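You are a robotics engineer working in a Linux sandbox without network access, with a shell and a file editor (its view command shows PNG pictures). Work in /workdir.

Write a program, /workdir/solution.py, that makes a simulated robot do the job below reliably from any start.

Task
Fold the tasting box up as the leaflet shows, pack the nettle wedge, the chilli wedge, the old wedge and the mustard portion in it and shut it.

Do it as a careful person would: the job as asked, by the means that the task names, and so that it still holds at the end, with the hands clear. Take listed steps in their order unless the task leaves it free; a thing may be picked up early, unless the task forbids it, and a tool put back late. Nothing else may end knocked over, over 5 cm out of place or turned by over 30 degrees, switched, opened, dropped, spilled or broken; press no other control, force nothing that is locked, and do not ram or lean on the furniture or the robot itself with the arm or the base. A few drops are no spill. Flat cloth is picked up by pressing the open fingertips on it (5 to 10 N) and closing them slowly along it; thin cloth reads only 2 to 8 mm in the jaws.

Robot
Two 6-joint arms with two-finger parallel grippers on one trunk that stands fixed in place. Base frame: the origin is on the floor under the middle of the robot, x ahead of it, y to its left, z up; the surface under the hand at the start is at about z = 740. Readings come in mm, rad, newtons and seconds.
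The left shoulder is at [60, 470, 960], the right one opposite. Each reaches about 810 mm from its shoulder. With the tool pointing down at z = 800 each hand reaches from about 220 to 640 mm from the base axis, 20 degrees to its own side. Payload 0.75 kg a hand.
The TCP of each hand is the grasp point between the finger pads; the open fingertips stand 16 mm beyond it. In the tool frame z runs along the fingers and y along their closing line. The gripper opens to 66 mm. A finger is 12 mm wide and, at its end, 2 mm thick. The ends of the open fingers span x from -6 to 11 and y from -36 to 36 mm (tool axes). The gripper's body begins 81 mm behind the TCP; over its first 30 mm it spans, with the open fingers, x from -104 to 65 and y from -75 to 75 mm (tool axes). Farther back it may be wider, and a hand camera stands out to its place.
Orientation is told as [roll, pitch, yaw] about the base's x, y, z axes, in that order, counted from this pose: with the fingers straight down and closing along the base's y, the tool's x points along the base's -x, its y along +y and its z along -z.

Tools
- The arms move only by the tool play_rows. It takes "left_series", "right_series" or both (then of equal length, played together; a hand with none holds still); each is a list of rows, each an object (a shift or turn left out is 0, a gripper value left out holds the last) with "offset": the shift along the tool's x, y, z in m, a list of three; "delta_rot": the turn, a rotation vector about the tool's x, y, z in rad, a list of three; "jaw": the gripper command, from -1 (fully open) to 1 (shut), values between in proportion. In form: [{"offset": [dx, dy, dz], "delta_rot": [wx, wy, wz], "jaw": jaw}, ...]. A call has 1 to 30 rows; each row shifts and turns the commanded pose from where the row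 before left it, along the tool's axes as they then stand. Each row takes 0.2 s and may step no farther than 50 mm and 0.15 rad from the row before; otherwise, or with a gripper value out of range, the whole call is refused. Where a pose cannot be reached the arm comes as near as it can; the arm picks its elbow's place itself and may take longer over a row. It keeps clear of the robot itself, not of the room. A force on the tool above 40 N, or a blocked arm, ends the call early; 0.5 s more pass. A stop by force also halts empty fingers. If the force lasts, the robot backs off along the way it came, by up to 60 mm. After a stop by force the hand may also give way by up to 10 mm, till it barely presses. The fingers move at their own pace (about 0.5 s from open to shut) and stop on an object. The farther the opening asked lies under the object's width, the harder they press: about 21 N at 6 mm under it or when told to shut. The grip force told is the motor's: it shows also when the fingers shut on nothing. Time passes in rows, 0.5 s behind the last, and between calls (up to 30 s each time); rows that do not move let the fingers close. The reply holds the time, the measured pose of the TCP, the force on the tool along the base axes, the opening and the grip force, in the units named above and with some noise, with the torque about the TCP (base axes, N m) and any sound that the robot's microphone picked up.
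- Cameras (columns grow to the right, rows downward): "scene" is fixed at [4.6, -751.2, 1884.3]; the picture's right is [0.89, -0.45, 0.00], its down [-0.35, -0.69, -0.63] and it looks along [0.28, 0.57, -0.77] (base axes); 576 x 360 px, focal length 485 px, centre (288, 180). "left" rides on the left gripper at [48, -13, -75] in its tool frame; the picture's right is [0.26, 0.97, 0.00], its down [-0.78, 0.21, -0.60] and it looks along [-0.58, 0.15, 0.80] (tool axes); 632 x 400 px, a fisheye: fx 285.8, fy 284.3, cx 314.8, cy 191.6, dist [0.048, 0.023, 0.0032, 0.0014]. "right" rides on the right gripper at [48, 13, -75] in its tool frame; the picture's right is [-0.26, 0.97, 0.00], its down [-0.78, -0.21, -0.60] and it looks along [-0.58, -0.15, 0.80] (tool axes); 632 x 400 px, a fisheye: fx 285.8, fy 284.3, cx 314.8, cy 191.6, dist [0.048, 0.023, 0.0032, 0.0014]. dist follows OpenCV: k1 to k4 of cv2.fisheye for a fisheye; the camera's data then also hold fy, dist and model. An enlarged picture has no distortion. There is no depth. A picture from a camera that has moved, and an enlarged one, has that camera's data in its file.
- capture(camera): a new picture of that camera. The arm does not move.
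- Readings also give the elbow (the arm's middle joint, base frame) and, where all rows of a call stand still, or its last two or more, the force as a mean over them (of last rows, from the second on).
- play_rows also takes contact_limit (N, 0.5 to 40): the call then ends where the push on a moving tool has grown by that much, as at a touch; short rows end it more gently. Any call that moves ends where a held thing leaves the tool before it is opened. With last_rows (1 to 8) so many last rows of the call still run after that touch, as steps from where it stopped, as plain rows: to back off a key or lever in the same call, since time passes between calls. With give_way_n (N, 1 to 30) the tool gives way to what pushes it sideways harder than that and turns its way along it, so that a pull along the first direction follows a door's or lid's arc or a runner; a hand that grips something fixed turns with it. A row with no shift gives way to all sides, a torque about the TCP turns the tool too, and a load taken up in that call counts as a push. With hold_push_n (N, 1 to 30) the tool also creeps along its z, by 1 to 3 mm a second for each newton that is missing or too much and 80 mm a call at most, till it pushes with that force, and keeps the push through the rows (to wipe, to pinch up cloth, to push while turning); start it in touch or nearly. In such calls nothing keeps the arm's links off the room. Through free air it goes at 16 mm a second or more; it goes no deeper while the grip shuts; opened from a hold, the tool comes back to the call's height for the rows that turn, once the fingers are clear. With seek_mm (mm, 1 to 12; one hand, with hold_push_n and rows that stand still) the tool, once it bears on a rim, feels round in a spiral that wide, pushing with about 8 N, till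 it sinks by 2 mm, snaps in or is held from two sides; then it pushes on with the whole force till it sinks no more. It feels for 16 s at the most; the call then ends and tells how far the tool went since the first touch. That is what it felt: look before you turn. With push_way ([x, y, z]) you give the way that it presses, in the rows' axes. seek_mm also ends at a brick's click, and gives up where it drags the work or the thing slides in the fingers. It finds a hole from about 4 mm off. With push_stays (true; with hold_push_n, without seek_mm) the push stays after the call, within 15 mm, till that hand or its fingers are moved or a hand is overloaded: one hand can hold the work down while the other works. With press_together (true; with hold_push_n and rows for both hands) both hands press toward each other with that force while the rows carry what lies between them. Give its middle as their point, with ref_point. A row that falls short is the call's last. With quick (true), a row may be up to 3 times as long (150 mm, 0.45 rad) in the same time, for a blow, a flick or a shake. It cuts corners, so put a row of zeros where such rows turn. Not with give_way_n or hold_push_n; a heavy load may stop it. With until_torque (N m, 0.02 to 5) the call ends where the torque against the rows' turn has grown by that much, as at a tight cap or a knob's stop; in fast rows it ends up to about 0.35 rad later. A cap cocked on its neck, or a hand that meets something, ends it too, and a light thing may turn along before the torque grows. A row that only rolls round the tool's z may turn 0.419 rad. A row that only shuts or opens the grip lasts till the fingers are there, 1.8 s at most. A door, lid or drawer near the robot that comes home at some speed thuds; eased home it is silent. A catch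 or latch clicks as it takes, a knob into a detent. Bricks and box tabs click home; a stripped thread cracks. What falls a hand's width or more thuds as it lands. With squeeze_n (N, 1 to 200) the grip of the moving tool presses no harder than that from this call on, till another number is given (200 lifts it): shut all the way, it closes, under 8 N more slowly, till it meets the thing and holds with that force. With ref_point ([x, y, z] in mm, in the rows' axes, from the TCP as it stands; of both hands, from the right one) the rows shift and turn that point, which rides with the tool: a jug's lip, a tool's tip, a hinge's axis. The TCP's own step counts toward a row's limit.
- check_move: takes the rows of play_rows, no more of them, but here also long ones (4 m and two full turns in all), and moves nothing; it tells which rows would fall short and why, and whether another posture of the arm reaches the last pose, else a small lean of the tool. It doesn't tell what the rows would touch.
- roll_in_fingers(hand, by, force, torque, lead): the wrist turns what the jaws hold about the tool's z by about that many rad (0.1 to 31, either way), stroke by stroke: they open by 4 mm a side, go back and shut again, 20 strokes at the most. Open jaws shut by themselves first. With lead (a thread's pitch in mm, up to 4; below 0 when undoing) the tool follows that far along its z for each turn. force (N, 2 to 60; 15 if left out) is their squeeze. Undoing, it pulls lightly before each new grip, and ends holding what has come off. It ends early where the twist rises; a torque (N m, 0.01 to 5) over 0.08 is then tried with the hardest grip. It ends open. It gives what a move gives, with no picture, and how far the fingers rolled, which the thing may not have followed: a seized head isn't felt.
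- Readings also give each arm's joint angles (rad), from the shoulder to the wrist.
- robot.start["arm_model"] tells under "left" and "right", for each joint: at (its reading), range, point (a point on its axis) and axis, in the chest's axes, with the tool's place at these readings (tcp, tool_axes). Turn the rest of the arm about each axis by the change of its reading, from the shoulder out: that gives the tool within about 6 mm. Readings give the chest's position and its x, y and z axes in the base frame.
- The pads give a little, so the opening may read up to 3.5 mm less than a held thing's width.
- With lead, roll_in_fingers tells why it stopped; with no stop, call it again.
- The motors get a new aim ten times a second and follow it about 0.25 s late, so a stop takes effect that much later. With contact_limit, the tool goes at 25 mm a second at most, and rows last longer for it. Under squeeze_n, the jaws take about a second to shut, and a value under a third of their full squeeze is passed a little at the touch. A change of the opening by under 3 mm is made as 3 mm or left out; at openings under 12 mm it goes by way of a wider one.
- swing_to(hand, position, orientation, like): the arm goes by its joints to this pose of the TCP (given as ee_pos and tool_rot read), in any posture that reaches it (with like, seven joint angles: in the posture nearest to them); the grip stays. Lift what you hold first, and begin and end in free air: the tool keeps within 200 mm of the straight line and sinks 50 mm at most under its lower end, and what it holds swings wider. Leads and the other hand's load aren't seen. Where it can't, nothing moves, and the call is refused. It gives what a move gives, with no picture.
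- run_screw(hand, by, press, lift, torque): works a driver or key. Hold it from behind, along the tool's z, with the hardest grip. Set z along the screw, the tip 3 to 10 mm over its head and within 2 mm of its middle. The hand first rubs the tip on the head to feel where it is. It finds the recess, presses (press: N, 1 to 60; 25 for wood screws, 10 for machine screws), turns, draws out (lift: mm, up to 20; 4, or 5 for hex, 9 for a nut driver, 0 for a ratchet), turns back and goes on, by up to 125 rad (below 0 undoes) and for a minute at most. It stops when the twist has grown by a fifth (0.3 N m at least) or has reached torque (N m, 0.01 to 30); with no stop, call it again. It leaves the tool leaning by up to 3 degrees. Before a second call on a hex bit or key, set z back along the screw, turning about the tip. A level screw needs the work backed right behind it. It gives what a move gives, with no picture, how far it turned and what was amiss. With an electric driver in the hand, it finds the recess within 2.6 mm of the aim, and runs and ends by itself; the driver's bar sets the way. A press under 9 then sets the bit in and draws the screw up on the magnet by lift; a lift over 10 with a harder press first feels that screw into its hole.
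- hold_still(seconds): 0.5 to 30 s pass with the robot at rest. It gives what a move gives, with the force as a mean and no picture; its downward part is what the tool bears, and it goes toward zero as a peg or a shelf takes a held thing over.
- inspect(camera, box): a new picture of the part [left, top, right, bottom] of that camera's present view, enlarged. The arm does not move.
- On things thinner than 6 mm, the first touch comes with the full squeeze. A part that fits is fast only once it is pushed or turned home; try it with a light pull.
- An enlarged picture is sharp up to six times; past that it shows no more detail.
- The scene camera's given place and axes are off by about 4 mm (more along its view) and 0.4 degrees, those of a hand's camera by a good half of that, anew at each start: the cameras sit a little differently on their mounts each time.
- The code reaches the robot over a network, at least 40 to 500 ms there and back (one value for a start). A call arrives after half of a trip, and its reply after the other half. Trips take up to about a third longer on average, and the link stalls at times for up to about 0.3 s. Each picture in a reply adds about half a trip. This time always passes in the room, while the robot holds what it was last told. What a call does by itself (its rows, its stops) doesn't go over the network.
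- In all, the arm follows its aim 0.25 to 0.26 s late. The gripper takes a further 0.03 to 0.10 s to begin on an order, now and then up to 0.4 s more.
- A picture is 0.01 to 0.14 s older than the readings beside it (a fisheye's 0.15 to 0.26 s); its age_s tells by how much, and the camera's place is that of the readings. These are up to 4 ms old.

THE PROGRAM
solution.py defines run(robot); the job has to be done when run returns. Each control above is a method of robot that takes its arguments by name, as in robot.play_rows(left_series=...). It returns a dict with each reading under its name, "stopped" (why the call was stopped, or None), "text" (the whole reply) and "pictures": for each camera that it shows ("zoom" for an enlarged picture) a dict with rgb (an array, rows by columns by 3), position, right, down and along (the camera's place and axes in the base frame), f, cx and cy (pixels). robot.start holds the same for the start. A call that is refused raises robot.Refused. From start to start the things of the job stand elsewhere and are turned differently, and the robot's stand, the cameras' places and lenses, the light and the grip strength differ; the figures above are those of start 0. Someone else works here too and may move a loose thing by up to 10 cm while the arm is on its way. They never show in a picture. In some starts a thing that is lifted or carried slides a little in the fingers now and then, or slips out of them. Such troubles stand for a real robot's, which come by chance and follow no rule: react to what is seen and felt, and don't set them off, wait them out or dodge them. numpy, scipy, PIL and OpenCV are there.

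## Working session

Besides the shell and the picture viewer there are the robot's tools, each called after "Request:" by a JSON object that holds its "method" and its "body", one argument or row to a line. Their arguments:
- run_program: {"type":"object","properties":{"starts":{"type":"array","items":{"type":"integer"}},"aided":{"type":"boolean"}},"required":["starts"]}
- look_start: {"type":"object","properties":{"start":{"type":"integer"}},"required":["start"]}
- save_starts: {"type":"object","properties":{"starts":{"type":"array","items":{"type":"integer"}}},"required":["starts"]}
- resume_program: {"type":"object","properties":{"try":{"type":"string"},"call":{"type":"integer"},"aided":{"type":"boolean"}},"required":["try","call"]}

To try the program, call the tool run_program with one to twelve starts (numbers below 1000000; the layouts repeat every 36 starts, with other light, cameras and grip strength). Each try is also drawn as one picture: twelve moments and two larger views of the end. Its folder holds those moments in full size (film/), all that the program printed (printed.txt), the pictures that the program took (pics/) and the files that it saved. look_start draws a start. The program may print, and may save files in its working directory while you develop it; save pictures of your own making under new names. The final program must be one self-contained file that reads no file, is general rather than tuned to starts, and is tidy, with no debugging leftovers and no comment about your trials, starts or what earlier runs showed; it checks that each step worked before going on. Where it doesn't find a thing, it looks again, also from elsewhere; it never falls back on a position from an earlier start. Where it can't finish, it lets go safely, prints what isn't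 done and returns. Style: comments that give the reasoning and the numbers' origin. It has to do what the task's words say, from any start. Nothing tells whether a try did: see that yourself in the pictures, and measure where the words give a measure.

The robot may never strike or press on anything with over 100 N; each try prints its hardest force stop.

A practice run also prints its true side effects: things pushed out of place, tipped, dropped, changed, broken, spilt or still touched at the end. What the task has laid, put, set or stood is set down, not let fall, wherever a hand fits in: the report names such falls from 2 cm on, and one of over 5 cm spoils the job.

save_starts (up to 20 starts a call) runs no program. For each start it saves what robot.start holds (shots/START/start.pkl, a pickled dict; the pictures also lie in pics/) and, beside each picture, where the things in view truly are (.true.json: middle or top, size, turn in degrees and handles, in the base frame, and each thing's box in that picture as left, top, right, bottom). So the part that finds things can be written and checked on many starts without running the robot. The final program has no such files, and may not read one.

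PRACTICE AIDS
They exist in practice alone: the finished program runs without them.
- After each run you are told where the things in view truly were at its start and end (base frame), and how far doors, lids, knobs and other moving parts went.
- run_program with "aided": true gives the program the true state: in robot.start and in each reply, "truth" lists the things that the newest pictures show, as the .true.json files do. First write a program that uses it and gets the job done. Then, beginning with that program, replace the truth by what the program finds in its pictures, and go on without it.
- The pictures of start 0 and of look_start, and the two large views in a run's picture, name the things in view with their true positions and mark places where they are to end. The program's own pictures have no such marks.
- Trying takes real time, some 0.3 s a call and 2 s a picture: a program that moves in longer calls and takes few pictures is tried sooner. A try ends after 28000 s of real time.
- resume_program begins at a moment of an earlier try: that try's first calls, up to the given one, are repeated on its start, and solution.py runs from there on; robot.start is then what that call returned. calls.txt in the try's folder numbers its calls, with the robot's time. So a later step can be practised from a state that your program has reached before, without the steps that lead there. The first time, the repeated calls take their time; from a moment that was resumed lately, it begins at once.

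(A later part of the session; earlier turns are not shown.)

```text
truly, parts that move: tasting box right front ear turns from 90 (shut) to 0 (open) degrees: -0 at the start, -44.9 to 151 on the way, 89.6 at the end; tasting box right side turns from 90 (shut) to 0 (open) degrees: 0 at the start, 0 to 150.8 on the way, 90.4 at the end; tasting box right back ear turns from 90 (shut) to 0 (open) degrees: 0 at the start, -44.8 to 155.3 on the way, 91.4 at the end; tasting box front wall turns from 90 (shut) to 0 (open) degrees: -0 at the start, -0 to 90.5 on the way, 89.5 at the end; tasting box wall top turns from 90 (shut) to 0 (open) degrees: -0 at the start, -0 to 98.1 on the way, 89.3 at the end; tasting box inner wall turns from 90 (shut) to 0 (open) degrees: -0 at the start, -1 to 109.3 on the way, 89.9 at the end; tasting box right lid wing turns from 90 (shut) to 0 (open) degrees: 0 at the start, 0 to 154.6 on the way, 91.4 at the end; tasting box back wall turns from 90 (shut) to 0 (open) degrees: -0 at the start, -0.5 to 90.6 on the way, 88.1 at the end
CHECKPOINT shut call 898
The box is folded, packed and shut.
END None 900 box [396.0, 3.0, 741.0] 1 t0 nS=90 fS=90? nFE=90 fFE=90? nBE=91? fBE=94 FW=90 WT=89 IW=90 BW=88 LID=92 nW=91 fW=90? FL=87

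start 101: the program ran to its end; ended at 1963 s after 921 calls; force stops 0; side effects: none; picture: runs/114_start101/film.png
truly, at the start (base frame, mm): tasting box middle [384.0, 142.0, 741.0], turned -169.0 degrees; nettle wedge middle [661.0, 315.0, 752.0], turned 61.0 degrees; tasting box inside top [384.0, 140.0, 743.0], turned -169.0 degrees; chilli wedge middle [322.0, 460.0, 752.0], turned -44.0 degrees; old wedge middle [563.0, -494.0, 752.0], turned 117.0 degrees; mustard portion middle [290.0, -351.0, 752.0], turned 29.0 degrees; tasting box front wall middle [359.0, 262.0, 741.0], turned to -0.0 degrees (shut 90.0, open 0.0); tasting box left front ear middle [475.0, 285.0, 741.0], turned to -0.0 degrees (shut 90.0, open 0.0); tasting box wall top middle [353.0, 292.0, 741.0], turned to -0.0 degrees (shut 90.0, open 0.0); tasting box left side middle [500.0, 165.0, 741.0], turned to 0.0 degrees (shut 90.0, open 0.0); tasting box inner wall middle [347.0, 321.0, 741.0], turned to -0.0 degrees (shut 90.0, open 0.0); tasting box right front ear middle [244.0, 238.0, 741.0], turned to -0.0 degrees (shut 90.0, open 0.0); tasting box right side middle [268.0, 118.0, 741.0], turned to 0.0 degrees (shut 90.0, open 0.0); tasting box back wall middle [408.0, 21.0, 741.0], turned to -0.0 degrees (shut 90.0, open 0.0); tasting box left back ear middle [524.0, 45.0, 741.0], turned to 0.0 degrees (shut 90.0, open 0.0); tasting box right lid wing middle [327.0, -120.0, 741.0], turned to 0.0 degrees (shut 90.0, open 0.0)
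truly, at the end (base frame, mm): tasting box middle [392.0, 8.0, 741.0], turned -178.0 degrees; tasting box inside top [392.0, 7.0, 743.0], turned -178.0 degrees; tasting box wall top middle [389.0, 102.0, 795.0], turned to 86.4 degrees (shut 90.0, open 0.0); tasting box front wall middle [389.0, 105.0, 768.0], turned to 89.5 degrees (shut 90.0, open 0.0); tasting box inner wall middle [389.0, 98.0, 769.0], turned to 92.8 degrees (shut 90.0, open 0.0); tasting box lid flap middle [389.0, 94.0, 773.0], turned to 88.0 degrees (shut 90.0, open 0.0); tasting box right back ear middle [332.0, -85.0, 768.0], turned to 92.4 degrees (shut 90.0, open 0.0); tasting box back wall middle [394.0, -89.0, 768.0], turned to 88.0 degrees (shut 90.0, open 0.0); tasting box left back ear middle [456.0, -81.0, 768.0], turned to 94.1 degrees (shut 90.0, open 0.0); tasting box lid middle [392.0, 2.0, 795.0], turned to 91.8 degrees (shut 90.0, open 0.0); tasting box right lid wing middle [306.0, 3.0, 774.0], turned to 92.1 degrees (shut 90.0, open 0.0); tasting box right side middle [300.0, 6.0, 768.0], turned to 89.5 degrees (shut 90.0, open 0.0)
truly, parts that move: tasting box front wall turns from 90 (shut) to 0 (open) degrees: -0 at the start, -0 to 90.5 on the way, 89.5 at the end; tasting box left front ear turns from 90 (shut) to 0 (open) degrees: -0 at the start, -67 to 160.2 on the way, 89.6 at the end; tasting box wall top turns from 90 (shut) to 0 (open) degrees: -0 at the start, -0 to 98 on the way, 86.4 at the end; tasting box left side turns from 90 (shut) to 0 (open) degrees: 0 at the start, 0 to 157 on the way, 90.4 at the end; tasting box inner wall turns from 90 (shut) to 0 (open) degrees: -0 at the start, -0 to 110 on the way, 92.8 at the end; tasting box right front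 ear turns from 90 (shut) to 0 (open) degrees: -0 at the start, -49.3 to 152.9 on the way, 89.6 at the end; tasting box right side turns from 90 (shut) to 0 (open) degrees: 0 at the start, 0 to 152.2 on the way, 89.5 at the end; tasting box back wall turns from 90 (shut) to 0 (open) degrees: -0 at the start, -0.7 to 90.6 on the way, 88 at the end
CHECKPOINT shut call 919
The box is folded, packed and shut.
END None 921 box [392.0, 8.0, 741.0] 2 t0 nS=90 fS=90? nFE=90? fFE=90? nBE=92 fBE=94 FW=90 WT=86 IW=93 BW=88 LID=92 nW=92 fW=93? FL=88

start 102: the program ran to its end; ended at 1805 s after 894 calls; force stops 0; side effects: none; picture: runs/114_start102/film.png
truly, at the start (base frame, mm): tasting box middle [405.0, -7.0, 741.0], turned -160.0 degrees; nettle wedge middle [514.0, 293.0, 752.0], turned 116.0 degrees; tasting box inside top [405.0, -9.0, 743.0], turned -160.0 degrees; chilli wedge middle [323.0, 368.0, 752.0], turned -86.0 degrees; old wedge middle [503.0, -454.0, 752.0], turned 125.0 degrees; mustard portion middle [337.0, -445.0, 752.0], turned 21.0 degrees; tasting box wall top middle [352.0, 137.0, 741.0], turned to -0.0 degrees (shut 90.0, open 0.0); tasting box inner wall middle [341.0, 164.0, 741.0], turned to -0.0 degrees (shut 90.0, open 0.0); tasting box front wall middle [362.0, 109.0, 741.0], turned to -0.0 degrees (shut 90.0, open 0.0); tasting box left front ear middle [473.0, 149.0, 741.0], turned to -0.0 degrees (shut 90.0, open 0.0); tasting box right lid wing middle [388.0, -274.0, 741.0], turned to 0.0 degrees (shut 90.0, open 0.0); tasting box lid middle [488.0, -233.0, 741.0], turned to 0.0 degrees (shut 90.0, open 0.0); tasting box right front ear middle [252.0, 67.0, 741.0], turned to -0.0 degrees (shut 90.0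, open 0.0); tasting box right back ear middle [336.0, -163.0, 741.0], turned to 0.0 degrees (shut 90.0, open 0.0); tasting box back wall middle [447.0, -123.0, 741.0], turned to -0.0 degrees (shut 90.0, open 0.0); tasting box left side middle [516.0, 34.0, 741.0], turned to 0.0 degrees (shut 90.0, open 0.0)
truly, at the end (base frame, mm): tasting box middle [392.0, 11.0, 741.0], turned -179.0 degrees; tasting box inside top [392.0, 10.0, 743.0], turned -179.0 degrees; old wedge middle [429.0, -23.0, 755.0], turned -44.0 degrees; mustard portion middle [351.0, -34.0, 755.0], turned 23.0 degrees; tasting box wall top middle [389.0, 105.0, 795.0], turned to 87.5 degrees (shut 90.0, open 0.0); tasting box front wall middle [389.0, 108.0, 768.0], turned to 89.5 degrees (shut 90.0, open 0.0); tasting box inner wall middle [389.0, 101.0, 769.0], turned to 91.7 degrees (shut 90.0, open 0.0); tasting box lid flap middle [389.0, 97.0, 773.0], turned to 87.8 degrees (shut 90.0, open 0.0); tasting box right back ear middle [331.0, -83.0, 768.0], turned to 91.8 degrees (shut 90.0, open 0.0); tasting box back wall middle [394.0, -86.0, 768.0], turned to 87.9 degrees (shut 90.0, open 0.0); tasting box left back ear middle [456.0, -79.0, 768.0], turned to 92.5 degrees (shut 90.0, open 0.0); ring weight middle [515.0, -732.0, 750.0], turned -90.0 degrees; tasting box lid middle [392.0, 4.0, 795.0], turned to 91.9 degrees (shut 90.0, open 0.0); tasting box right lid wing middle [305.0, 6.0, 774.0], turned to 91.7 degrees (shut 90.0, open 0.0); tasting box right side middle [300.0, 9.0, 768.0], turned to 89.5 degrees (shut 90.0, open 0.0)
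truly, parts that move: tasting box wall top turns from 90 (shut) to 0 (open) degrees: -0 at the start, -0 to 98 on the way, 87.5 at the end; tasting box inner wall turns from 90 (shut) to 0 (open) degrees: -0 at the start, -1.2 to 108.3 on the way, 91.7 at the end; tasting box front wall turns from 90 (shut) to 0 (open) degrees: -0 at the start, -0 to 90.5 on the way, 89.5 at the end; tasting box left front ear turns from 90 (shut) to 0 (open) degrees: -0 at the start, -47.7 to 156.1 on the way, 89.6 at the end; tasting box right lid wing turns from 90 (shut) to 0 (open) degrees: 0 at the start, 0 to 156.3 on the way, 91.7 at the end; tasting box lid turns from 90 (shut) to 0 (open) degrees: 0 at the start, -1.1 to 91.9 on the way, 91.9 at the end; tasting box right front ear turns from 90 (shut) to 0 (open) degrees: -0 at the start, -45.4 to 151.2 on the way, 89.6 at the end; tasting box right back ear turns from 90 (shut) to 0 (open) degrees: 0 at the start, -45.3 to 156.2 on the way, 91.8 at the end
CHECKPOINT shut call 892
The box is folded, packed and shut.
END None 894 box [392.0, 11.0, 741.0] 1 t0 nS=90 fS=90? nFE=90? fFE=90? nBE=92 fBE=92 FW=90 WT=88 IW=92 BW=88 LID=92 nW=92 fW=92? FL=88

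start 103: the program ran to its end; ended at 2230 s after 993 calls; force stops 0; side effects: none; picture: runs/114_start103/film.png
truly, at the start (base frame, mm): tasting box middle [422.0, 140.0, 741.0], turned -178.0 degrees; nettle wedge middle [572.0, 450.0, 752.0], turned 12.0 degrees; tasting box inside top [422.0, 139.0, 743.0], turned -178.0 degrees; chilli wedge middle [445.0, 493.0, 752.0], turned -47.0 degrees; old wedge middle [317.0, -275.0, 752.0], turned -65.0 degrees; mustard portion middle [363.0, -468.0, 752.0], turned -114.0 degrees; tasting box right lid wing middle [324.0, -109.0, 741.0], turned to 0.0 degrees (shut 90.0, open 0.0); tasting box right back ear middle [309.0, 13.0, 741.0], turned to 0.0 degrees (shut 90.0, open 0.0); tasting box lid middle [432.0, -101.0, 741.0], turned to 0.0 degrees (shut 90.0, open 0.0); tasting box back wall middle [427.0, 17.0, 741.0], turned to -0.0 degrees (shut 90.0, open 0.0); tasting box wall top middle [416.0, 293.0, 741.0], turned to -0.0 degrees (shut 90.0, open 0.0); tasting box inner wall middle [415.0, 323.0, 741.0], turned to -0.0 degrees (shut 90.0, open 0.0); tasting box front wall middle [417.0, 264.0, 741.0], turned to -0.0 degrees (shut 90.0, open 0.0); tasting box lid flap middle [436.0, -214.0, 741.0], turned to 0.0 degrees (shut 90.0, open 0.0); tasting box right front ear middle [299.0, 258.0, 741.0], turned to -0.0 degrees (shut 90.0, open 0.0); tasting box left front ear middle [535.0, 268.0, 741.0], turned to -0.0 degrees (shut 90.0, open 0.0)
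truly, at the end (base frame, mm): tasting box middle [397.0, 9.0, 741.0], turned -178.0 degrees; tasting box inside top [397.0, 7.0, 743.0], turned -178.0 degrees; tasting box wall top middle [394.0, 102.0, 795.0], turned to 86.9 degrees (shut 90.0, open 0.0); tasting box front wall middle [394.0, 106.0, 768.0], turned to 89.5 degrees (shut 90.0, open 0.0); tasting box inner wall middle [394.0, 98.0, 769.0], turned to 92.3 degrees (shut 90.0, open 0.0); tasting box lid flap middle [394.0, 94.0, 770.0], turned to 87.1 degrees (shut 90.0, open 0.0); tasting box right back ear middle [337.0, -85.0, 768.0], turned to 92.6 degrees (shut 90.0, open 0.0); tasting box back wall middle [399.0, -89.0, 768.0], turned to 88.0 degrees (shut 90.0, open 0.0); tasting box left back ear middle [461.0, -81.0, 768.0], turned to 93.3 degrees (shut 90.0, open 0.0); ring weight middle [515.0, -732.0, 750.0], turned -90.0 degrees; tasting box lid middle [397.0, 2.0, 793.0], turned to 92.8 degrees (shut 90.0, open 0.0); tasting box right side middle [305.0, 6.0, 768.0], turned to 89.6 degrees (shut 90.0, open 0.0); tasting box right lid wing middle [311.0, 3.0, 772.0], turned to 92.3 degrees (shut 90.0, open 0.0)
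truly, parts that move: tasting box right lid wing turns from 90 (shut) to 0 (open) degrees: 0 at the start, 0 to 155 on the way, 92.3 at the end; tasting box right back ear turns from 90 (shut) to 0 (open) degrees: 0 at the start, -46.2 to 156.7 on the way, 92.6 at the end; tasting box lid turns from 90 (shut) to 0 (open) degrees: 0 at the start, -1 to 92.8 on the way, 92.8 at the end; tasting box back wall turns from 90 (shut) to 0 (open) degrees: -0 at the start, -0.7 to 90.6 on the way, 88 at the end; tasting box wall top turns from 90 (shut) to 0 (open) degrees: -0 at the start, -0 to 97.7 on the way, 86.9 at the end; tasting box inner wall turns from 90 (shut) to 0 (open) degrees: -0 at the start, -1.2 to 108.8 on the way, 92.3 at the end; tasting box front wall turns from 90 (shut) to 0 (open) degrees: -0 at the start, -0 to 90.5 on the way, 89.5 at the end; tasting box lid flap turns from 90 (shut) to 0 (open) degrees: 0 at the start, 0 to 124.5 on the way, 87.1 at the end
CHECKPOINT shut call 991
The box is folded, packed and shut.
END None 993 box [397.0, 9.0, 741.0] 2 t0 nS=90 fS=91? nFE=90? fFE=90? nBE=93 fBE=93 FW=90 WT=87 IW=92 BW=88 LID=93 nW=92 fW=92? FL=87

start 104: the program ran to its end; ended at 2000 s after 994 calls; force stops 0; side effects: none; picture: runs/114_start104/film.png
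truly, at the start (base frame, mm): tasting box middle [384.0, 146.0, 741.0], turned 162.0 degrees; nettle wedge middle [560.0, 416.0, 752.0], turned 114.0 degrees; tasting box inside top [383.0, 144.0, 743.0], turned 162.0 degrees; chilli wedge middle [331.0, 407.0, 752.0], turned 42.0 degrees; old wedge middle [394.0, -336.0, 752.0], turned -78.0 degrees; mustard portion middle [546.0, -282.0, 752.0], turned 40.0 degrees; tasting box right front ear middle [309.0, 298.0, 741.0], turned to -0.0 degrees (shut 90.0, open 0.0); tasting box front wall middle [421.0, 263.0, 741.0], turned to -0.0 degrees (shut 90.0, open 0.0); tasting box right side middle [271.0, 182.0, 741.0], turned to 0.0 degrees (shut 90.0, open 0.0); tasting box wall top middle [431.0, 291.0, 741.0], turned to -0.0 degrees (shut 90.0, open 0.0); tasting box inner wall middle [440.0, 319.0, 741.0], turned to -0.0 degrees (shut 90.0, open 0.0); tasting box left front ear middle [534.0, 226.0, 741.0], turned to -0.0 degrees (shut 90.0, open 0.0); tasting box left side middle [496.0, 109.0, 741.0], turned to 0.0 degrees (shut 90.0, open 0.0); tasting box right back ear middle [234.0, 65.0, 741.0], turned to 0.0 degrees (shut 90.0, open 0.0); tasting box lid middle [310.0, -84.0, 741.0], turned to 0.0 degrees (shut 90.0, open 0.0); tasting box back wall middle [346.0, 28.0, 741.0], turned to -0.0 degrees (shut 90.0, open 0.0)
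truly, at the end (base frame, mm): tasting box middle [394.0, 2.0, 741.0], turned -179.0 degrees; tasting box inside top [394.0, 0.0, 743.0], turned -179.0 degrees; tasting box wall top middle [393.0, 95.0, 795.0], turned to 87.4 degrees (shut 90.0, open 0.0); tasting box front wall middle [393.0, 99.0, 768.0], turned to 89.5 degrees (shut 90.0, open 0.0); tasting box right back ear middle [333.0, -92.0, 768.0], turned to 90.0 degrees (shut 90.0, open 0.0); tasting box inner wall middle [393.0, 91.0, 769.0], turned to 91.8 degrees (shut 90.0, open 0.0); tasting box lid flap middle [393.0, 87.0, 775.0], turned to 88.1 degrees (shut 90.0, open 0.0); tasting box back wall middle [395.0, -96.0, 768.0], turned to 87.6 degrees (shut 90.0, open 0.0); tasting box lid middle [394.0, -5.0, 796.0], turned to 91.5 degrees (shut 90.0, open 0.0); tasting box right lid wing middle [308.0, -3.0, 775.0], turned to 92.8 degrees (shut 90.0, open 0.0); tasting box right side middle [302.0, 1.0, 768.0], turned to 89.5 degrees (shut 90.0, open 0.0)
truly, parts that move: tasting box right front ear turns from 90 (shut) to 0 (open) degrees: -0 at the start, -44.6 to 155.5 on the way, 89.6 at the end; tasting box front wall turns from 90 (shut) to 0 (open) degrees: -0 at the start, -0 to 90.5 on the way, 89.5 at the end; tasting box right side turns from 90 (shut) to 0 (open) degrees: 0 at the start, 0 to 150.9 on the way, 89.5 at the end; tasting box wall top turns from 90 (shut) to 0 (open) degrees: -0 at the start, -0.7 to 97.8 on the way, 87.4 at the end; tasting box inner wall turns from 90 (shut) to 0 (open) degrees: -0 at the start, -1.6 to 102.1 on the way, 91.8 at the end; tasting box left front ear turns from 90 (shut) to 0 (open) degrees: -0 at the start, -44 to 155.9 on the way, 89.6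 at the end; tasting box left side turns from 90 (shut) to 0 (open) degrees: 0 at the start, 0 to 150.7 on the way, 89.8 at the end; tasting box right back ear turns from 90 (shut) to 0 (open) degrees: 0 at the start, -44.6 to 154.7 on the way, 90 at the end
CHECKPOINT shut call 992
The box is folded, packed and shut.
END None 994 box [394.0, 2.0, 741.0] 1 t0 nS=90 fS=90? nFE=90? fFE=90? nBE=90 fBE=90? FW=90 WT=87 IW=92 BW=88 LID=92 nW=93 fW=90? FL=88

start 105: the program ran to its end; ended at 1897 s after 950 calls; force stops 0; side effects: none; picture: runs/114_start105/film.png
truly, at the start (base frame, mm): tasting box middle [382.0, 36.0, 741.0], turned 179.0 degrees; nettle wedge middle [610.0, 443.0, 752.0], turned -72.0 degrees; tasting box inside top [381.0, 34.0, 743.0], turned 179.0 degrees; chilli wedge middle [277.0, 322.0, 752.0], turned -84.0 degrees; old wedge middle [648.0, -295.0, 752.0], turned 108.0 degrees; mustard portion middle [619.0, -426.0, 752.0], turned 146.0 degrees; tasting box back wall middle [378.0, -87.0, 741.0], turned to -0.0 degrees (shut 90.0, open 0.0); tasting box right back ear middle [261.0, -84.0, 741.0], turned to 0.0 degrees (shut 90.0, open 0.0); tasting box lid middle [376.0, -205.0, 741.0], turned to 0.0 degrees (shut 90.0, open 0.0); tasting box right lid wing middle [268.0, -206.0, 741.0], turned to 0.0 degrees (shut 90.0, open 0.0); tasting box right side middle [263.0, 39.0, 741.0], turned to 0.0 degrees (shut 90.0, open 0.0); tasting box left back ear middle [496.0, -89.0, 741.0], turned to 0.0 degrees (shut 90.0, open 0.0); tasting box right front ear middle [267.0, 161.0, 741.0], turned to -0.0 degrees (shut 90.0, open 0.0); tasting box wall top middle [385.0, 189.0, 741.0], turned to -0.0 degrees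 (shut 90.0, open 0.0); tasting box front wall middle [385.0, 159.0, 741.0], turned to -0.0 degrees (shut 90.0, open 0.0); tasting box left lid wing middle [483.0, -211.0, 741.0], turned to 0.0 degrees (shut 90.0, open 0.0)
truly, at the end (base frame, mm): tasting box middle [394.0, 10.0, 741.0], turned -179.0 degrees; tasting box inside top [394.0, 8.0, 743.0], turned -179.0 degrees; tasting box wall top middle [392.0, 104.0, 795.0], turned to 85.4 degrees (shut 90.0, open 0.0); tasting box front wall middle [392.0, 107.0, 768.0], turned to 89.5 degrees (shut 90.0, open 0.0); tasting box inner wall middle [392.0, 100.0, 769.0], turned to 93.8 degrees (shut 90.0, open 0.0); tasting box lid flap middle [392.0, 95.0, 774.0], turned to 88.1 degrees (shut 90.0, open 0.0); tasting box right back ear middle [334.0, -84.0, 768.0], turned to 90.4 degrees (shut 90.0, open 0.0); tasting box back wall middle [397.0, -87.0, 768.0], turned to 87.9 degrees (shut 90.0, open 0.0); tasting box left back ear middle [459.0, -80.0, 768.0], turned to 92.6 degrees (shut 90.0, open 0.0); tasting box lid middle [394.0, 3.0, 795.0], turned to 91.7 degrees (shut 90.0, open 0.0); tasting box right lid wing middle [309.0, 5.0, 774.0], turned to 93.5 degrees (shut 90.0, open 0.0); tasting box right side middle [303.0, 8.0, 768.0], turned to 89.5 degrees (shut 90.0, open 0.0)
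truly, parts that move: tasting box back wall turns from 90 (shut) to 0 (open) degrees: -0 at the start, -0.6 to 90.6 on the way, 87.9 at the end; tasting box right back ear turns from 90 (shut) to 0 (open) degrees: 0 at the start, -42.2 to 154.7 on the way, 90.4 at the end; tasting box lid turns from 90 (shut) to 0 (open) degrees: 0 at the start, -1.2 to 91.7 on the way, 91.7 at the end; tasting box right lid wing turns from 90 (shut) to 0 (open) degrees: 0 at the start, 0 to 158.4 on the way, 93.5 at the end; tasting box right side turns from 90 (shut) to 0 (open) degrees: 0 at the start, 0 to 150.2 on the way, 89.5 at the end; tasting box left back ear turns from 90 (shut) to 0 (open) degrees: 0 at the start, -50.8 to 160.4 on the way, 92.6 at the end; tasting box right front ear turns from 90 (shut) to 0 (open) degrees: -0 at the start, -42.2 to 149.5 on the way, 89.6 at the end; tasting box wall top turns from 90 (shut) to 0 (open) degrees: -0 at the start, -0 to 98.1 on the way, 85.4 at the end
CHECKPOINT shut call 948
The box is folded, packed and shut.
END None 950 box [394.0, 10.0, 741.0] 1 t0 nS=90 fS=90? nFE=90? fFE=90? nBE=90 fBE=93 FW=90 WT=85 IW=94 BW=88 LID=92 nW=94 fW=94? FL=88

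start 106: the program ran to its end; ended at 1796 s after 916 calls; force stops 0; side effects: none; picture: runs/114_start106/film.png
truly, at the start (base frame, mm): tasting box middle [477.0, 76.0, 741.0], turned 171.0 degrees; nettle wedge middle [555.0, 429.0, 752.0], turned -11.0 degrees; tasting box inside top [477.0, 74.0, 743.0], turned 171.0 degrees; chilli wedge middle [437.0, 359.0, 752.0], turned 164.0 degrees; old wedge middle [643.0, -465.0, 752.0], turned -121.0 degrees; mustard portion middle [536.0, -507.0, 752.0], turned 139.0 degrees; tasting box right lid wing middle [333.0, -150.0, 741.0], turned to 0.0 degrees (shut 90.0, open 0.0); tasting box lid middle [440.0, -163.0, 741.0], turned to 0.0 degrees (shut 90.0, open 0.0); tasting box lid flap middle [423.0, -275.0, 741.0], turned to 0.0 degrees (shut 90.0, open 0.0); tasting box right side middle [360.0, 94.0, 741.0], turned to 0.0 degrees (shut 90.0, open 0.0); tasting box right front ear middle [379.0, 215.0, 741.0], turned to -0.0 degrees (shut 90.0, open 0.0); tasting box left lid wing middle [547.0, -183.0, 741.0], turned to 0.0 degrees (shut 90.0, open 0.0); tasting box back wall middle [458.0, -46.0, 741.0], turned to -0.0 degrees (shut 90.0, open 0.0); tasting box right back ear middle [342.0, -27.0, 741.0], turned to 0.0 degrees (shut 90.0, open 0.0); tasting box front wall middle [496.0, 198.0, 741.0], turned to -0.0 degrees (shut 90.0, open 0.0); tasting box wall top middle [500.0, 227.0, 741.0], turned to -0.0 degrees (shut 90.0, open 0.0)
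truly, at the end (base frame, mm): tasting box middle [402.0, 9.0, 741.0], turned -178.0 degrees; tasting box inside top [402.0, 8.0, 743.0], turned -178.0 degrees; tasting box wall top middle [398.0, 103.0, 795.0], turned to 88.2 degrees (shut 90.0, open 0.0); tasting box front wall middle [397.0, 106.0, 768.0], turned to 89.5 degrees (shut 90.0, open 0.0); tasting box lid flap middle [398.0, 95.0, 773.0], turned to 87.9 degrees (shut 90.0, open 0.0); tasting box right back ear middle [343.0, -86.0, 768.0], turned to 91.4 degrees (shut 90.0, open 0.0); tasting box back wall middle [406.0, -88.0, 768.0], turned to 87.9 degrees (shut 90.0, open 0.0); tasting box left back ear middle [468.0, -80.0, 768.0], turned to 92.6 degrees (shut 90.0, open 0.0); tasting box lid middle [402.0, 2.0, 795.0], turned to 91.9 degrees (shut 90.0, open 0.0); tasting box right lid wing middle [315.0, 2.0, 774.0], turned to 91.9 degrees (shut 90.0, open 0.0); tasting box right side middle [310.0, 5.0, 768.0], turned to 89.5 degrees (shut 90.0, open 0.0)
truly, parts that move: tasting box right lid wing turns from 90 (shut) to 0 (open) degrees: 0 at the start, 0 to 154.2 on the way, 91.9 at the end; tasting box lid turns from 90 (shut) to 0 (open) degrees: 0 at the start, -1.2 to 92 on the way, 91.9 at the end; tasting box lid flap turns from 90 (shut) to 0 (open) degrees: 0 at the start, 0 to 122 on the way, 87.9 at the end; tasting box right side turns from 90 (shut) to 0 (open) degrees: 0 at the start, 0 to 153.5 on the way, 89.5 at the end; tasting box right front ear turns from 90 (shut) to 0 (open) degrees: -0 at the start, -53.7 to 152.5 on the way, 89.6 at the end; tasting box left lid wing turns from 90 (shut) to 0 (open) degrees: 0 at the start, 0 to 156.6 on the way, 91.6 at the end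; tasting box back wall turns from 90 (shut) to 0 (open) degrees: -0 at the start, -0.6 to 90.6 on the way, 87.9 at the end; tasting box right back ear turns from 90 (shut) to 0 (open) degrees: 0 at the start, -53.6 to 155.7 on the way, 91.4 at the end
CHECKPOINT shut call 914
The box is folded, packed and shut.
END None 916 box [402.0, 9.0, 741.0] 2 t0 nS=90 fS=90? nFE=90? fFE=90? nBE=91 fBE=93 FW=90 WT=88 IW=91 BW=88 LID=92 nW=92 fW=92? FL=88

start 107: the program ran to its end; ended at 1920 s after 957 calls; force stops 0; side effects: none; picture: runs/114_start107/film.png
truly, at the start (base frame, mm): tasting box middle [431.0, 54.0, 741.0], turned 148.0 degrees; nettle wedge middle [637.0, 322.0, 752.0], turned -68.0 degrees; tasting box inside top [430.0, 52.0, 743.0], turned 148.0 degrees; chilli wedge middle [415.0, 367.0, 752.0], turned -54.0 degrees; old wedge middle [514.0, -415.0, 752.0], turned -31.0 degrees; mustard portion middle [311.0, -373.0, 752.0], turned -89.0 degrees; tasting box right side middle [331.0, 117.0, 741.0], turned to 0.0 degrees (shut 90.0, open 0.0); tasting box right front ear middle [397.0, 221.0, 741.0], turned to -0.0 degrees (shut 90.0, open 0.0); tasting box lid middle [301.0, -150.0, 741.0], turned to 0.0 degrees (shut 90.0, open 0.0); tasting box left lid wing middle [391.0, -211.0, 741.0], turned to 0.0 degrees (shut 90.0, open 0.0); tasting box back wall middle [365.0, -50.0, 741.0], turned to -0.0 degrees (shut 90.0, open 0.0); tasting box right back ear middle [266.0, 14.0, 741.0], turned to 0.0 degrees (shut 90.0, open 0.0); tasting box right lid wing middle [209.0, -95.0, 741.0], turned to 0.0 degrees (shut 90.0, open 0.0); tasting box lid flap middle [241.0, -245.0, 741.0], turned to 0.0 degrees (shut 90.0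, open 0.0); tasting box front wall middle [497.0, 158.0, 741.0], turned to -0.0 degrees (shut 90.0, open 0.0); tasting box left back ear middle [465.0, -113.0, 741.0], turned to 0.0 degrees (shut 90.0, open 0.0)
truly, at the end (base frame, mm): tasting box middle [390.0, 5.0, 741.0], turned -179.0 degrees; tasting box inside top [390.0, 3.0, 743.0], turned -179.0 degrees; mustard portion middle [347.0, -37.0, 755.0], turned -88.0 degrees; tasting box wall top middle [388.0, 99.0, 795.0], turned to 88.6 degrees (shut 90.0, open 0.0); tasting box front wall middle [388.0, 102.0, 768.0], turned to 89.5 degrees (shut 90.0, open 0.0); tasting box right back ear middle [328.0, -89.0, 768.0], turned to 89.6 degrees (shut 90.0, open 0.0); tasting box lid flap middle [389.0, 90.0, 766.0], turned to 85.6 degrees (shut 90.0, open 0.0); tasting box back wall middle [391.0, -93.0, 768.0], turned to 87.8 degrees (shut 90.0, open 0.0); tasting box left back ear middle [453.0, -88.0, 768.0], turned to 89.5 degrees (shut 90.0, open 0.0); tasting box lid middle [390.0, -2.0, 791.0], turned to 94.3 degrees (shut 90.0, open 0.0); tasting box right side middle [298.0, 4.0, 768.0], turned to 89.6 degrees (shut 90.0, open 0.0)
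truly, parts that move: tasting box right side turns from 90 (shut) to 0 (open) degrees: 0 at the start, 0 to 150.2 on the way, 89.6 at the end; tasting box right front ear turns from 90 (shut) to 0 (open) degrees: -0 at the start, -41.7 to 154.9 on the way, 89.6 at the end; tasting box lid turns from 90 (shut) to 0 (open) degrees: 0 at the start, -1.1 to 94.3 on the way, 94.3 at the end; tasting box left lid wing turns from 90 (shut) to 0 (open) degrees: 0 at the start, 0 to 158.1 on the way, 91.5 at the end; tasting box back wall turns from 90 (shut) to 0 (open) degrees: -0 at the start, -0.7 to 90.5 on the way, 87.8 at the end; tasting box right back ear turns from 90 (shut) to 0 (open) degrees: 0 at the start, -41.6 to 156.7 on the way, 89.6 at the end; tasting box right lid wing turns from 90 (shut) to 0 (open) degrees: 0 at the start, 0 to 157.1 on the way, 92.1 at the end; tasting box lid flap turns from 90 (shut) to 0 (open) degrees: 0 at the start, 0 to 123.7 on the way, 85.6 at the end
CHECKPOINT shut call 955
The box is folded, packed and shut.
END None 957 box [390.0, 5.0, 741.0] 1 t0 nS=90 fS=90? nFE=90? fFE=90? nBE=90 fBE=90 FW=90 WT=89 IW=91 BW=88 LID=94 nW=92? fW=92? FL=86

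start 108: the program ran to its end; ended at 2036 s after 1077 calls; force stops 0; side effects: none; picture: runs/114_start108/film.png
truly, at the start (base frame, mm): tasting box middle [350.0, 127.0, 741.0], turned -164.0 degrees; nettle wedge middle [540.0, 332.0, 752.0], turned -100.0 degrees; tasting box inside top [351.0, 126.0, 743.0], turned -164.0 degrees; chilli wedge middle [288.0, 472.0, 752.0], turned -60.0 degrees; old wedge middle [564.0, -279.0, 752.0], turned -173.0 degrees; mustard portion middle [281.0, -340.0, 752.0], turned -65.0 degrees; tasting box right lid wing middle [316.0, -138.0, 741.0], turned to 0.0 degrees (shut 90.0, open 0.0); tasting box lid middle [419.0, -104.0, 741.0], turned to 0.0 degrees (shut 90.0, open 0.0); tasting box front wall middle [316.0, 245.0, 741.0], turned to -0.0 degrees (shut 90.0, open 0.0); tasting box right back ear middle [272.0, -24.0, 741.0], turned to 0.0 degrees (shut 90.0, open 0.0); tasting box wall top middle [307.0, 274.0, 741.0], turned to -0.0 degrees (shut 90.0, open 0.0); tasting box left front ear middle [429.0, 278.0, 741.0], turned to -0.0 degrees (shut 90.0, open 0.0); tasting box left side middle [464.0, 161.0, 741.0], turned to 0.0 degrees (shut 90.0, open 0.0); tasting box back wall middle [385.0, 9.0, 741.0], turned to -0.0 degrees (shut 90.0, open 0.0); tasting box inner wall middle [299.0, 302.0, 741.0], turned to 0.0 degrees (shut 90.0, open 0.0); tasting box lid flap middle [451.0, -213.0, 741.0], turned to 0.0 degrees (shut 90.0, open 0.0)
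truly, at the end (base frame, mm): tasting box middle [394.0, 10.0, 741.0], turned -179.0 degrees; tasting box inside top [394.0, 8.0, 743.0], turned -179.0 degrees; mustard portion middle [410.0, -27.0, 755.0], turned -63.0 degrees; tasting box wall top middle [392.0, 104.0, 795.0], turned to 88.0 degrees (shut 90.0, open 0.0); tasting box front wall middle [392.0, 107.0, 768.0], turned to 89.5 degrees (shut 90.0, open 0.0); tasting box lid flap middle [392.0, 95.0, 774.0], turned to 88.1 degrees (shut 90.0, open 0.0); tasting box right back ear middle [334.0, -83.0, 768.0], turned to 92.3 degrees (shut 90.0, open 0.0); tasting box back wall middle [396.0, -87.0, 768.0], turned to 87.8 degrees (shut 90.0, open 0.0); ring weight middle [515.0, -682.0, 750.0], turned -90.0 degrees; tasting box left back ear middle [459.0, -81.0, 768.0], turned to 92.1 degrees (shut 90.0, open 0.0); tasting box lid middle [394.0, 3.0, 795.0], turned to 91.6 degrees (shut 90.0, open 0.0); tasting box right lid wing middle [308.0, 5.0, 775.0], turned to 92.7 degrees (shut 90.0, open 0.0); tasting box right side middle [303.0, 8.0, 768.0], turned to 90.3 degrees (shut 90.0, open 0.0); pressing bar middle [435.0, -775.0, 746.0], turned -90.0 degrees; ring weight middle [605.0, -682.0, 750.0], turned -90.0 degrees
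truly, parts that move: tasting box right lid wing turns from 90 (shut) to 0 (open) degrees: 0 at the start, 0 to 155.8 on the way, 92.7 at the end; tasting box lid turns from 90 (shut) to 0 (open) degrees: 0 at the start, -1.1 to 91.8 on the way, 91.6 at the end; tasting box front wall turns from 90 (shut) to 0 (open) degrees: -0 at the start, -0 to 90.5 on the way, 89.5 at the end; tasting box right back ear turns from 90 (shut) to 0 (open) degrees: 0 at the start, -45.7 to 158.2 on the way, 92.3 at the end; tasting box wall top turns from 90 (shut) to 0 (open) degrees: -0 at the start, -0.4 to 98.2 on the way, 88 at the end; tasting box left front ear turns from 90 (shut) to 0 (open) degrees: -0 at the start, -53.7 to 157.2 on the way, 89.6 at the end; tasting box left side turns from 90 (shut) to 0 (open) degrees: 0 at the start, 0 to 152.9 on the way, 89.8 at the end; tasting box back wall turns from 90 (shut) to 0 (open) degrees: -0 at the start, -0.7 to 90.6 on the way, 87.8 at the end
The box is folded, packed and shut.
END None 1077 box [394.0, 10.0, 741.0] 1 t0 nS=90 fS=90? nFE=90? fFE=90? nBE=92 fBE=92 FW=90 WT=88 IW=91? BW=88 LID=92 nW=93 fW=92? FL=88

start 109: the program ran to its end; ended at 1856 s after 978 calls; force stops 0; side effects: none; picture: runs/114_start109/film.png
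truly, at the start (base frame, mm): tasting box middle [382.0, -10.0, 741.0], turned 145.0 degrees; nettle wedge middle [583.0, 299.0, 752.0], turned 155.0 degrees; tasting box inside top [381.0, -12.0, 743.0], turned 145.0 degrees; chilli wedge middle [424.0, 317.0, 752.0], turned 64.0 degrees; old wedge middle [571.0, -379.0, 752.0], turned 147.0 degrees; mustard portion middle [407.0, -346.0, 752.0], turned 40.0 degrees; tasting box back wall middle [311.0, -111.0, 741.0], turned to -0.0 degrees (shut 90.0, open 0.0); tasting box right front ear middle [356.0, 158.0, 741.0], turned to -0.0 degrees (shut 90.0, open 0.0); tasting box right side middle [286.0, 58.0, 741.0], turned to 0.0 degrees (shut 90.0, open 0.0); tasting box left back ear middle [408.0, -178.0, 741.0], turned to 0.0 degrees (shut 90.0, open 0.0); tasting box front wall middle [453.0, 91.0, 741.0], turned to -0.0 degrees (shut 90.0, open 0.0); tasting box lid middle [243.0, -207.0, 741.0], turned to 0.0 degrees (shut 90.0, open 0.0); tasting box wall top middle [471.0, 115.0, 741.0], turned to -0.0 degrees (shut 90.0, open 0.0); tasting box left lid wing middle [329.0, -272.0, 741.0], turned to 0.0 degrees (shut 90.0, open 0.0); tasting box right back ear middle [215.0, -42.0, 741.0], turned to 0.0 degrees (shut 90.0, open 0.0); tasting box inner wall middle [487.0, 139.0, 741.0], turned to -0.0 degrees (shut 90.0, open 0.0)
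truly, at the end (base frame, mm): tasting box middle [391.0, 13.0, 741.0], turned -179.0 degrees; tasting box inside top [391.0, 11.0, 743.0], turned -179.0 degrees; mustard portion middle [350.0, -33.0, 755.0], turned 43.0 degrees; tasting box wall top middle [390.0, 106.0, 795.0], turned to 88.0 degrees (shut 90.0, open 0.0); tasting box front wall middle [390.0, 109.0, 768.0], turned to 89.5 degrees (shut 90.0, open 0.0); tasting box inner wall middle [390.0, 102.0, 769.0], turned to 91.3 degrees (shut 90.0, open 0.0); tasting box lid flap middle [390.0, 98.0, 770.0], turned to 87.1 degrees (shut 90.0, open 0.0); tasting box right back ear middle [331.0, -82.0, 768.0], turned to 90.2 degrees (shut 90.0, open 0.0); tasting box back wall middle [393.0, -85.0, 768.0], turned to 87.9 degrees (shut 90.0, open 0.0); tasting box lid middle [392.0, 6.0, 793.0], turned to 92.8 degrees (shut 90.0, open 0.0); tasting box right side middle [300.0, 11.0, 768.0], turned to 89.5 degrees (shut 90.0, open 0.0); tasting box right lid wing middle [305.0, 7.0, 772.0], turned to 92.3 degrees (shut 90.0, open 0.0)
truly, parts that move: tasting box back wall turns from 90 (shut) to 0 (open) degrees: -0 at the start, -0.6 to 90.5 on the way, 87.9 at the end; tasting box right front ear turns from 90 (shut) to 0 (open) degrees: -0 at the start, -44.8 to 155.5 on the way, 89.6 at the end; tasting box right side turns from 90 (shut) to 0 (open) degrees: 0 at the start, 0 to 150.9 on the way, 89.5 at the end; tasting box left back ear turns from 90 (shut) to 0 (open) degrees: 0 at the start, -54.2 to 159.6 on the way, 92.3 at the end; tasting box front wall turns from 90 (shut) to 0 (open) degrees: -0 at the start, -0 to 90.5 on the way, 89.5 at the end; tasting box lid turns from 90 (shut)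 to 0 (open) degrees: 0 at the start, -1.2 to 92.8 on the way, 92.8 at the end; tasting box wall top turns from 90 (shut) to 0 (open) degrees: -0 at the start, -0.1 to 98 on the way, 88 at the end; tasting box left lid wing turns from 90 (shut) to 0 (open) degrees: 0 at the start, 0 to 159 on the way, 93.7 at the end
CHECKPOINT shut call 976
The box is folded, packed and shut.
END None 978 box [391.0, 13.0, 741.0] 1 t0 nS=90 fS=90? nFE=90? fFE=90? nBE=90 fBE=92? FW=90 WT=88 IW=91 BW=88 LID=93 nW=92 fW=94? FL=87
```

```bash
cd /workdir; tail -40 runs/114_start95/log.txt; echo ------; cat runs/114_start95/printed.txt | tail -20; ls runs/114_start95 runs/114_start95/pics | head -60
```

```text
cal 20 [42. 11. 28. 27. 14. 17. 25. 20. 27. 19. 20. 16. 17. 25. 18. 16. 22. 16. 13. 17.] [array([-0.7, -0.3,  0.1,  3. ,  1. , -0.5,  3.3, -1.8, -1.4,  0.2,  0.2, -0.2, -1.3,  1.1,  0.3,  0.3,  0.2,  0.1]), array([ 0.5, -0.4,  0.4, -2.1, -1.5,  0.7, -2.8,  3. , -1.1, -0.1, -0. ,  0.1, -1.4, -0.5,  1.3,  0.3,  0.1,  0.1])]
cal 20 [42. 10. 28. 26. 15. 16. 24. 19. 27. 19. 20. 17. 17. 26. 17. 16. 20. 16. 14. 17.] [array([-0.6, -0.3,  0.1,  3. ,  1. , -0.5,  3.3, -1.9, -1.4,  0.2,  0.2, -0.2, -1.3,  1.1,  0.3,  0.3,  0.2,  0.1]), array([ 0.5, -0.3,  0.4, -2.1, -1.5,  0.7, -2.8,  3. , -1.1, -0.1, -0. ,  0.1, -1.4, -0.5,  1.3,  0.3,  0.1,  0.1])]
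   look nettle wedge [530.  302.5] [(0.64, 'net', [530.0, 302.0, 211.0])]
   look chilli wedge [496. 516.] [(0.73, 'chi', [494.0, 516.0, 5.0])]
   look old wedge [ 539. -406.] [(0.6, 'old', [541.0, -404.0, 199.0])]
   look mustard portion [ 633.5 -251.5] [(0.84, 'mus', [635.0, -252.0, 0.0])]
SEE 109 [379.9  57.1   6.5] n385  box [380.0, 56.0, 742.0] 7 t0 
SEE 118 [387.8  57.3   4.2] n386  box [388.0, 57.0, 742.0] 4 t0 
SEE 127 [391.5  58.    3.2] n385  box [391.0, 57.0, 742.0] 3 t0 
SEE 136 [393.5  57.9   2.4] n387  box [394.0, 57.0, 742.0] 2 t0 
SEE 145 [396.3  58.1   1.8] n389  box [396.0, 57.0, 742.0] 2 t0 
SEE 154 [398.   58.    1.4] n389  box [398.0, 57.0, 742.0] 1 t0 
File "solution.py", line 2015, in bring
    self.keep_within(margin)
    ~~~~~~~~~~~~~~~~^^^^^^^^
  File "solution.py", line 2010, in keep_within
    self.until(lambda: np.abs((self.box.shape.place - self.place) * (1, 1, 200)).max() < margin,
    ~~~~~~~~~~^^^^^^^^^^^^^^^^^^^^^^^^^^^^^^^^^^^^^^^^^^^^^^^^^^^^^^^^^^^^^^^^^^^^^^^^^^^^^^^^^^
               self.slide, 6, "the box would not slide into place")
               ^^^^^^^^^^^^^^^^^^^^^^^^^^^^^^^^^^^^^^^^^^^^^^^^^^^^
  File "solution.py", line 2003, in until
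    raise Trouble(failure)
<run_path>.Trouble: the box would not slide into place

Not done: make room for the blank, fold the sides up, fold the ears in, lock the front wall, pack the portions, fold the wings and the flap in, shut the lid (the box would not slide into place).
END None 160 box [398.0, 57.0, 742.0] 1 t0 
------
END None 160 box [398.0, 57.0, 742.0] 1 t0 

runs/114_start95:
calls.txt
film
film.png
log.txt
pics
printed.txt
see_0109.pkl
see_0118.pkl
see_0127.pkl
see_0136.pkl
see_0145.pkl
see_0154.pkl
solution.py

runs/114_start95/pics:
000_left.json
000_left.png
000_right.json
000_right.png
000_scene.json
000_scene.png
003_scene.json
003_scene.png
004_zoom.json
004_zoom.png
005_zoom.json
005_zoom.png
006_zoom.json
006_zoom.png
007_zoom.json
007_zoom.png
011_left.json
011_left.png
014_left.json
014_left.png
018_left.json
018_left.png
021_left.json
021_left.png
025_left.json
025_left.png
029_left.json
029_left.png
033_left.json
033_left.png
036_left.json
036_left.png
040_left.json
040_left.png
045_right.json
045_right.png
048_right.json
048_right.png
052_right.json
052_right.png
056_right.json
056_right.png
060_right.json
060_right.png
```

```bash
cd /workdir; df -h . ; du -sh runs/114_* ; wc -l dev/src/*
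```

```text
Filesystem      Size  Used Avail Use% Mounted on
/dev/vda        252G  9.7G   72G  12% /
78M	runs/114_start101
81M	runs/114_start102
101M	runs/114_start103
94M	runs/114_start104
84M	runs/114_start105
91M	runs/114_start106
84M	runs/114_start107
96M	runs/114_start108
86M	runs/114_start109
83M	runs/114_start84
91M	runs/114_start91
31M	runs/114_start95
    94 dev/src/10_base.py
   152 dev/src/20_arm.py
    78 dev/src/30_vision.py
    98 dev/src/35_box.py
   229 dev/src/40_blank.py
   126 dev/src/45_items.py
   273 dev/src/50_robot.py
   537 dev/src/60_fold.py
   376 dev/src/65_pack.py
   188 dev/src/70_job.py
    23 dev/src/80_run.py
   159 dev/src/90_dev.py
  2333 total
```

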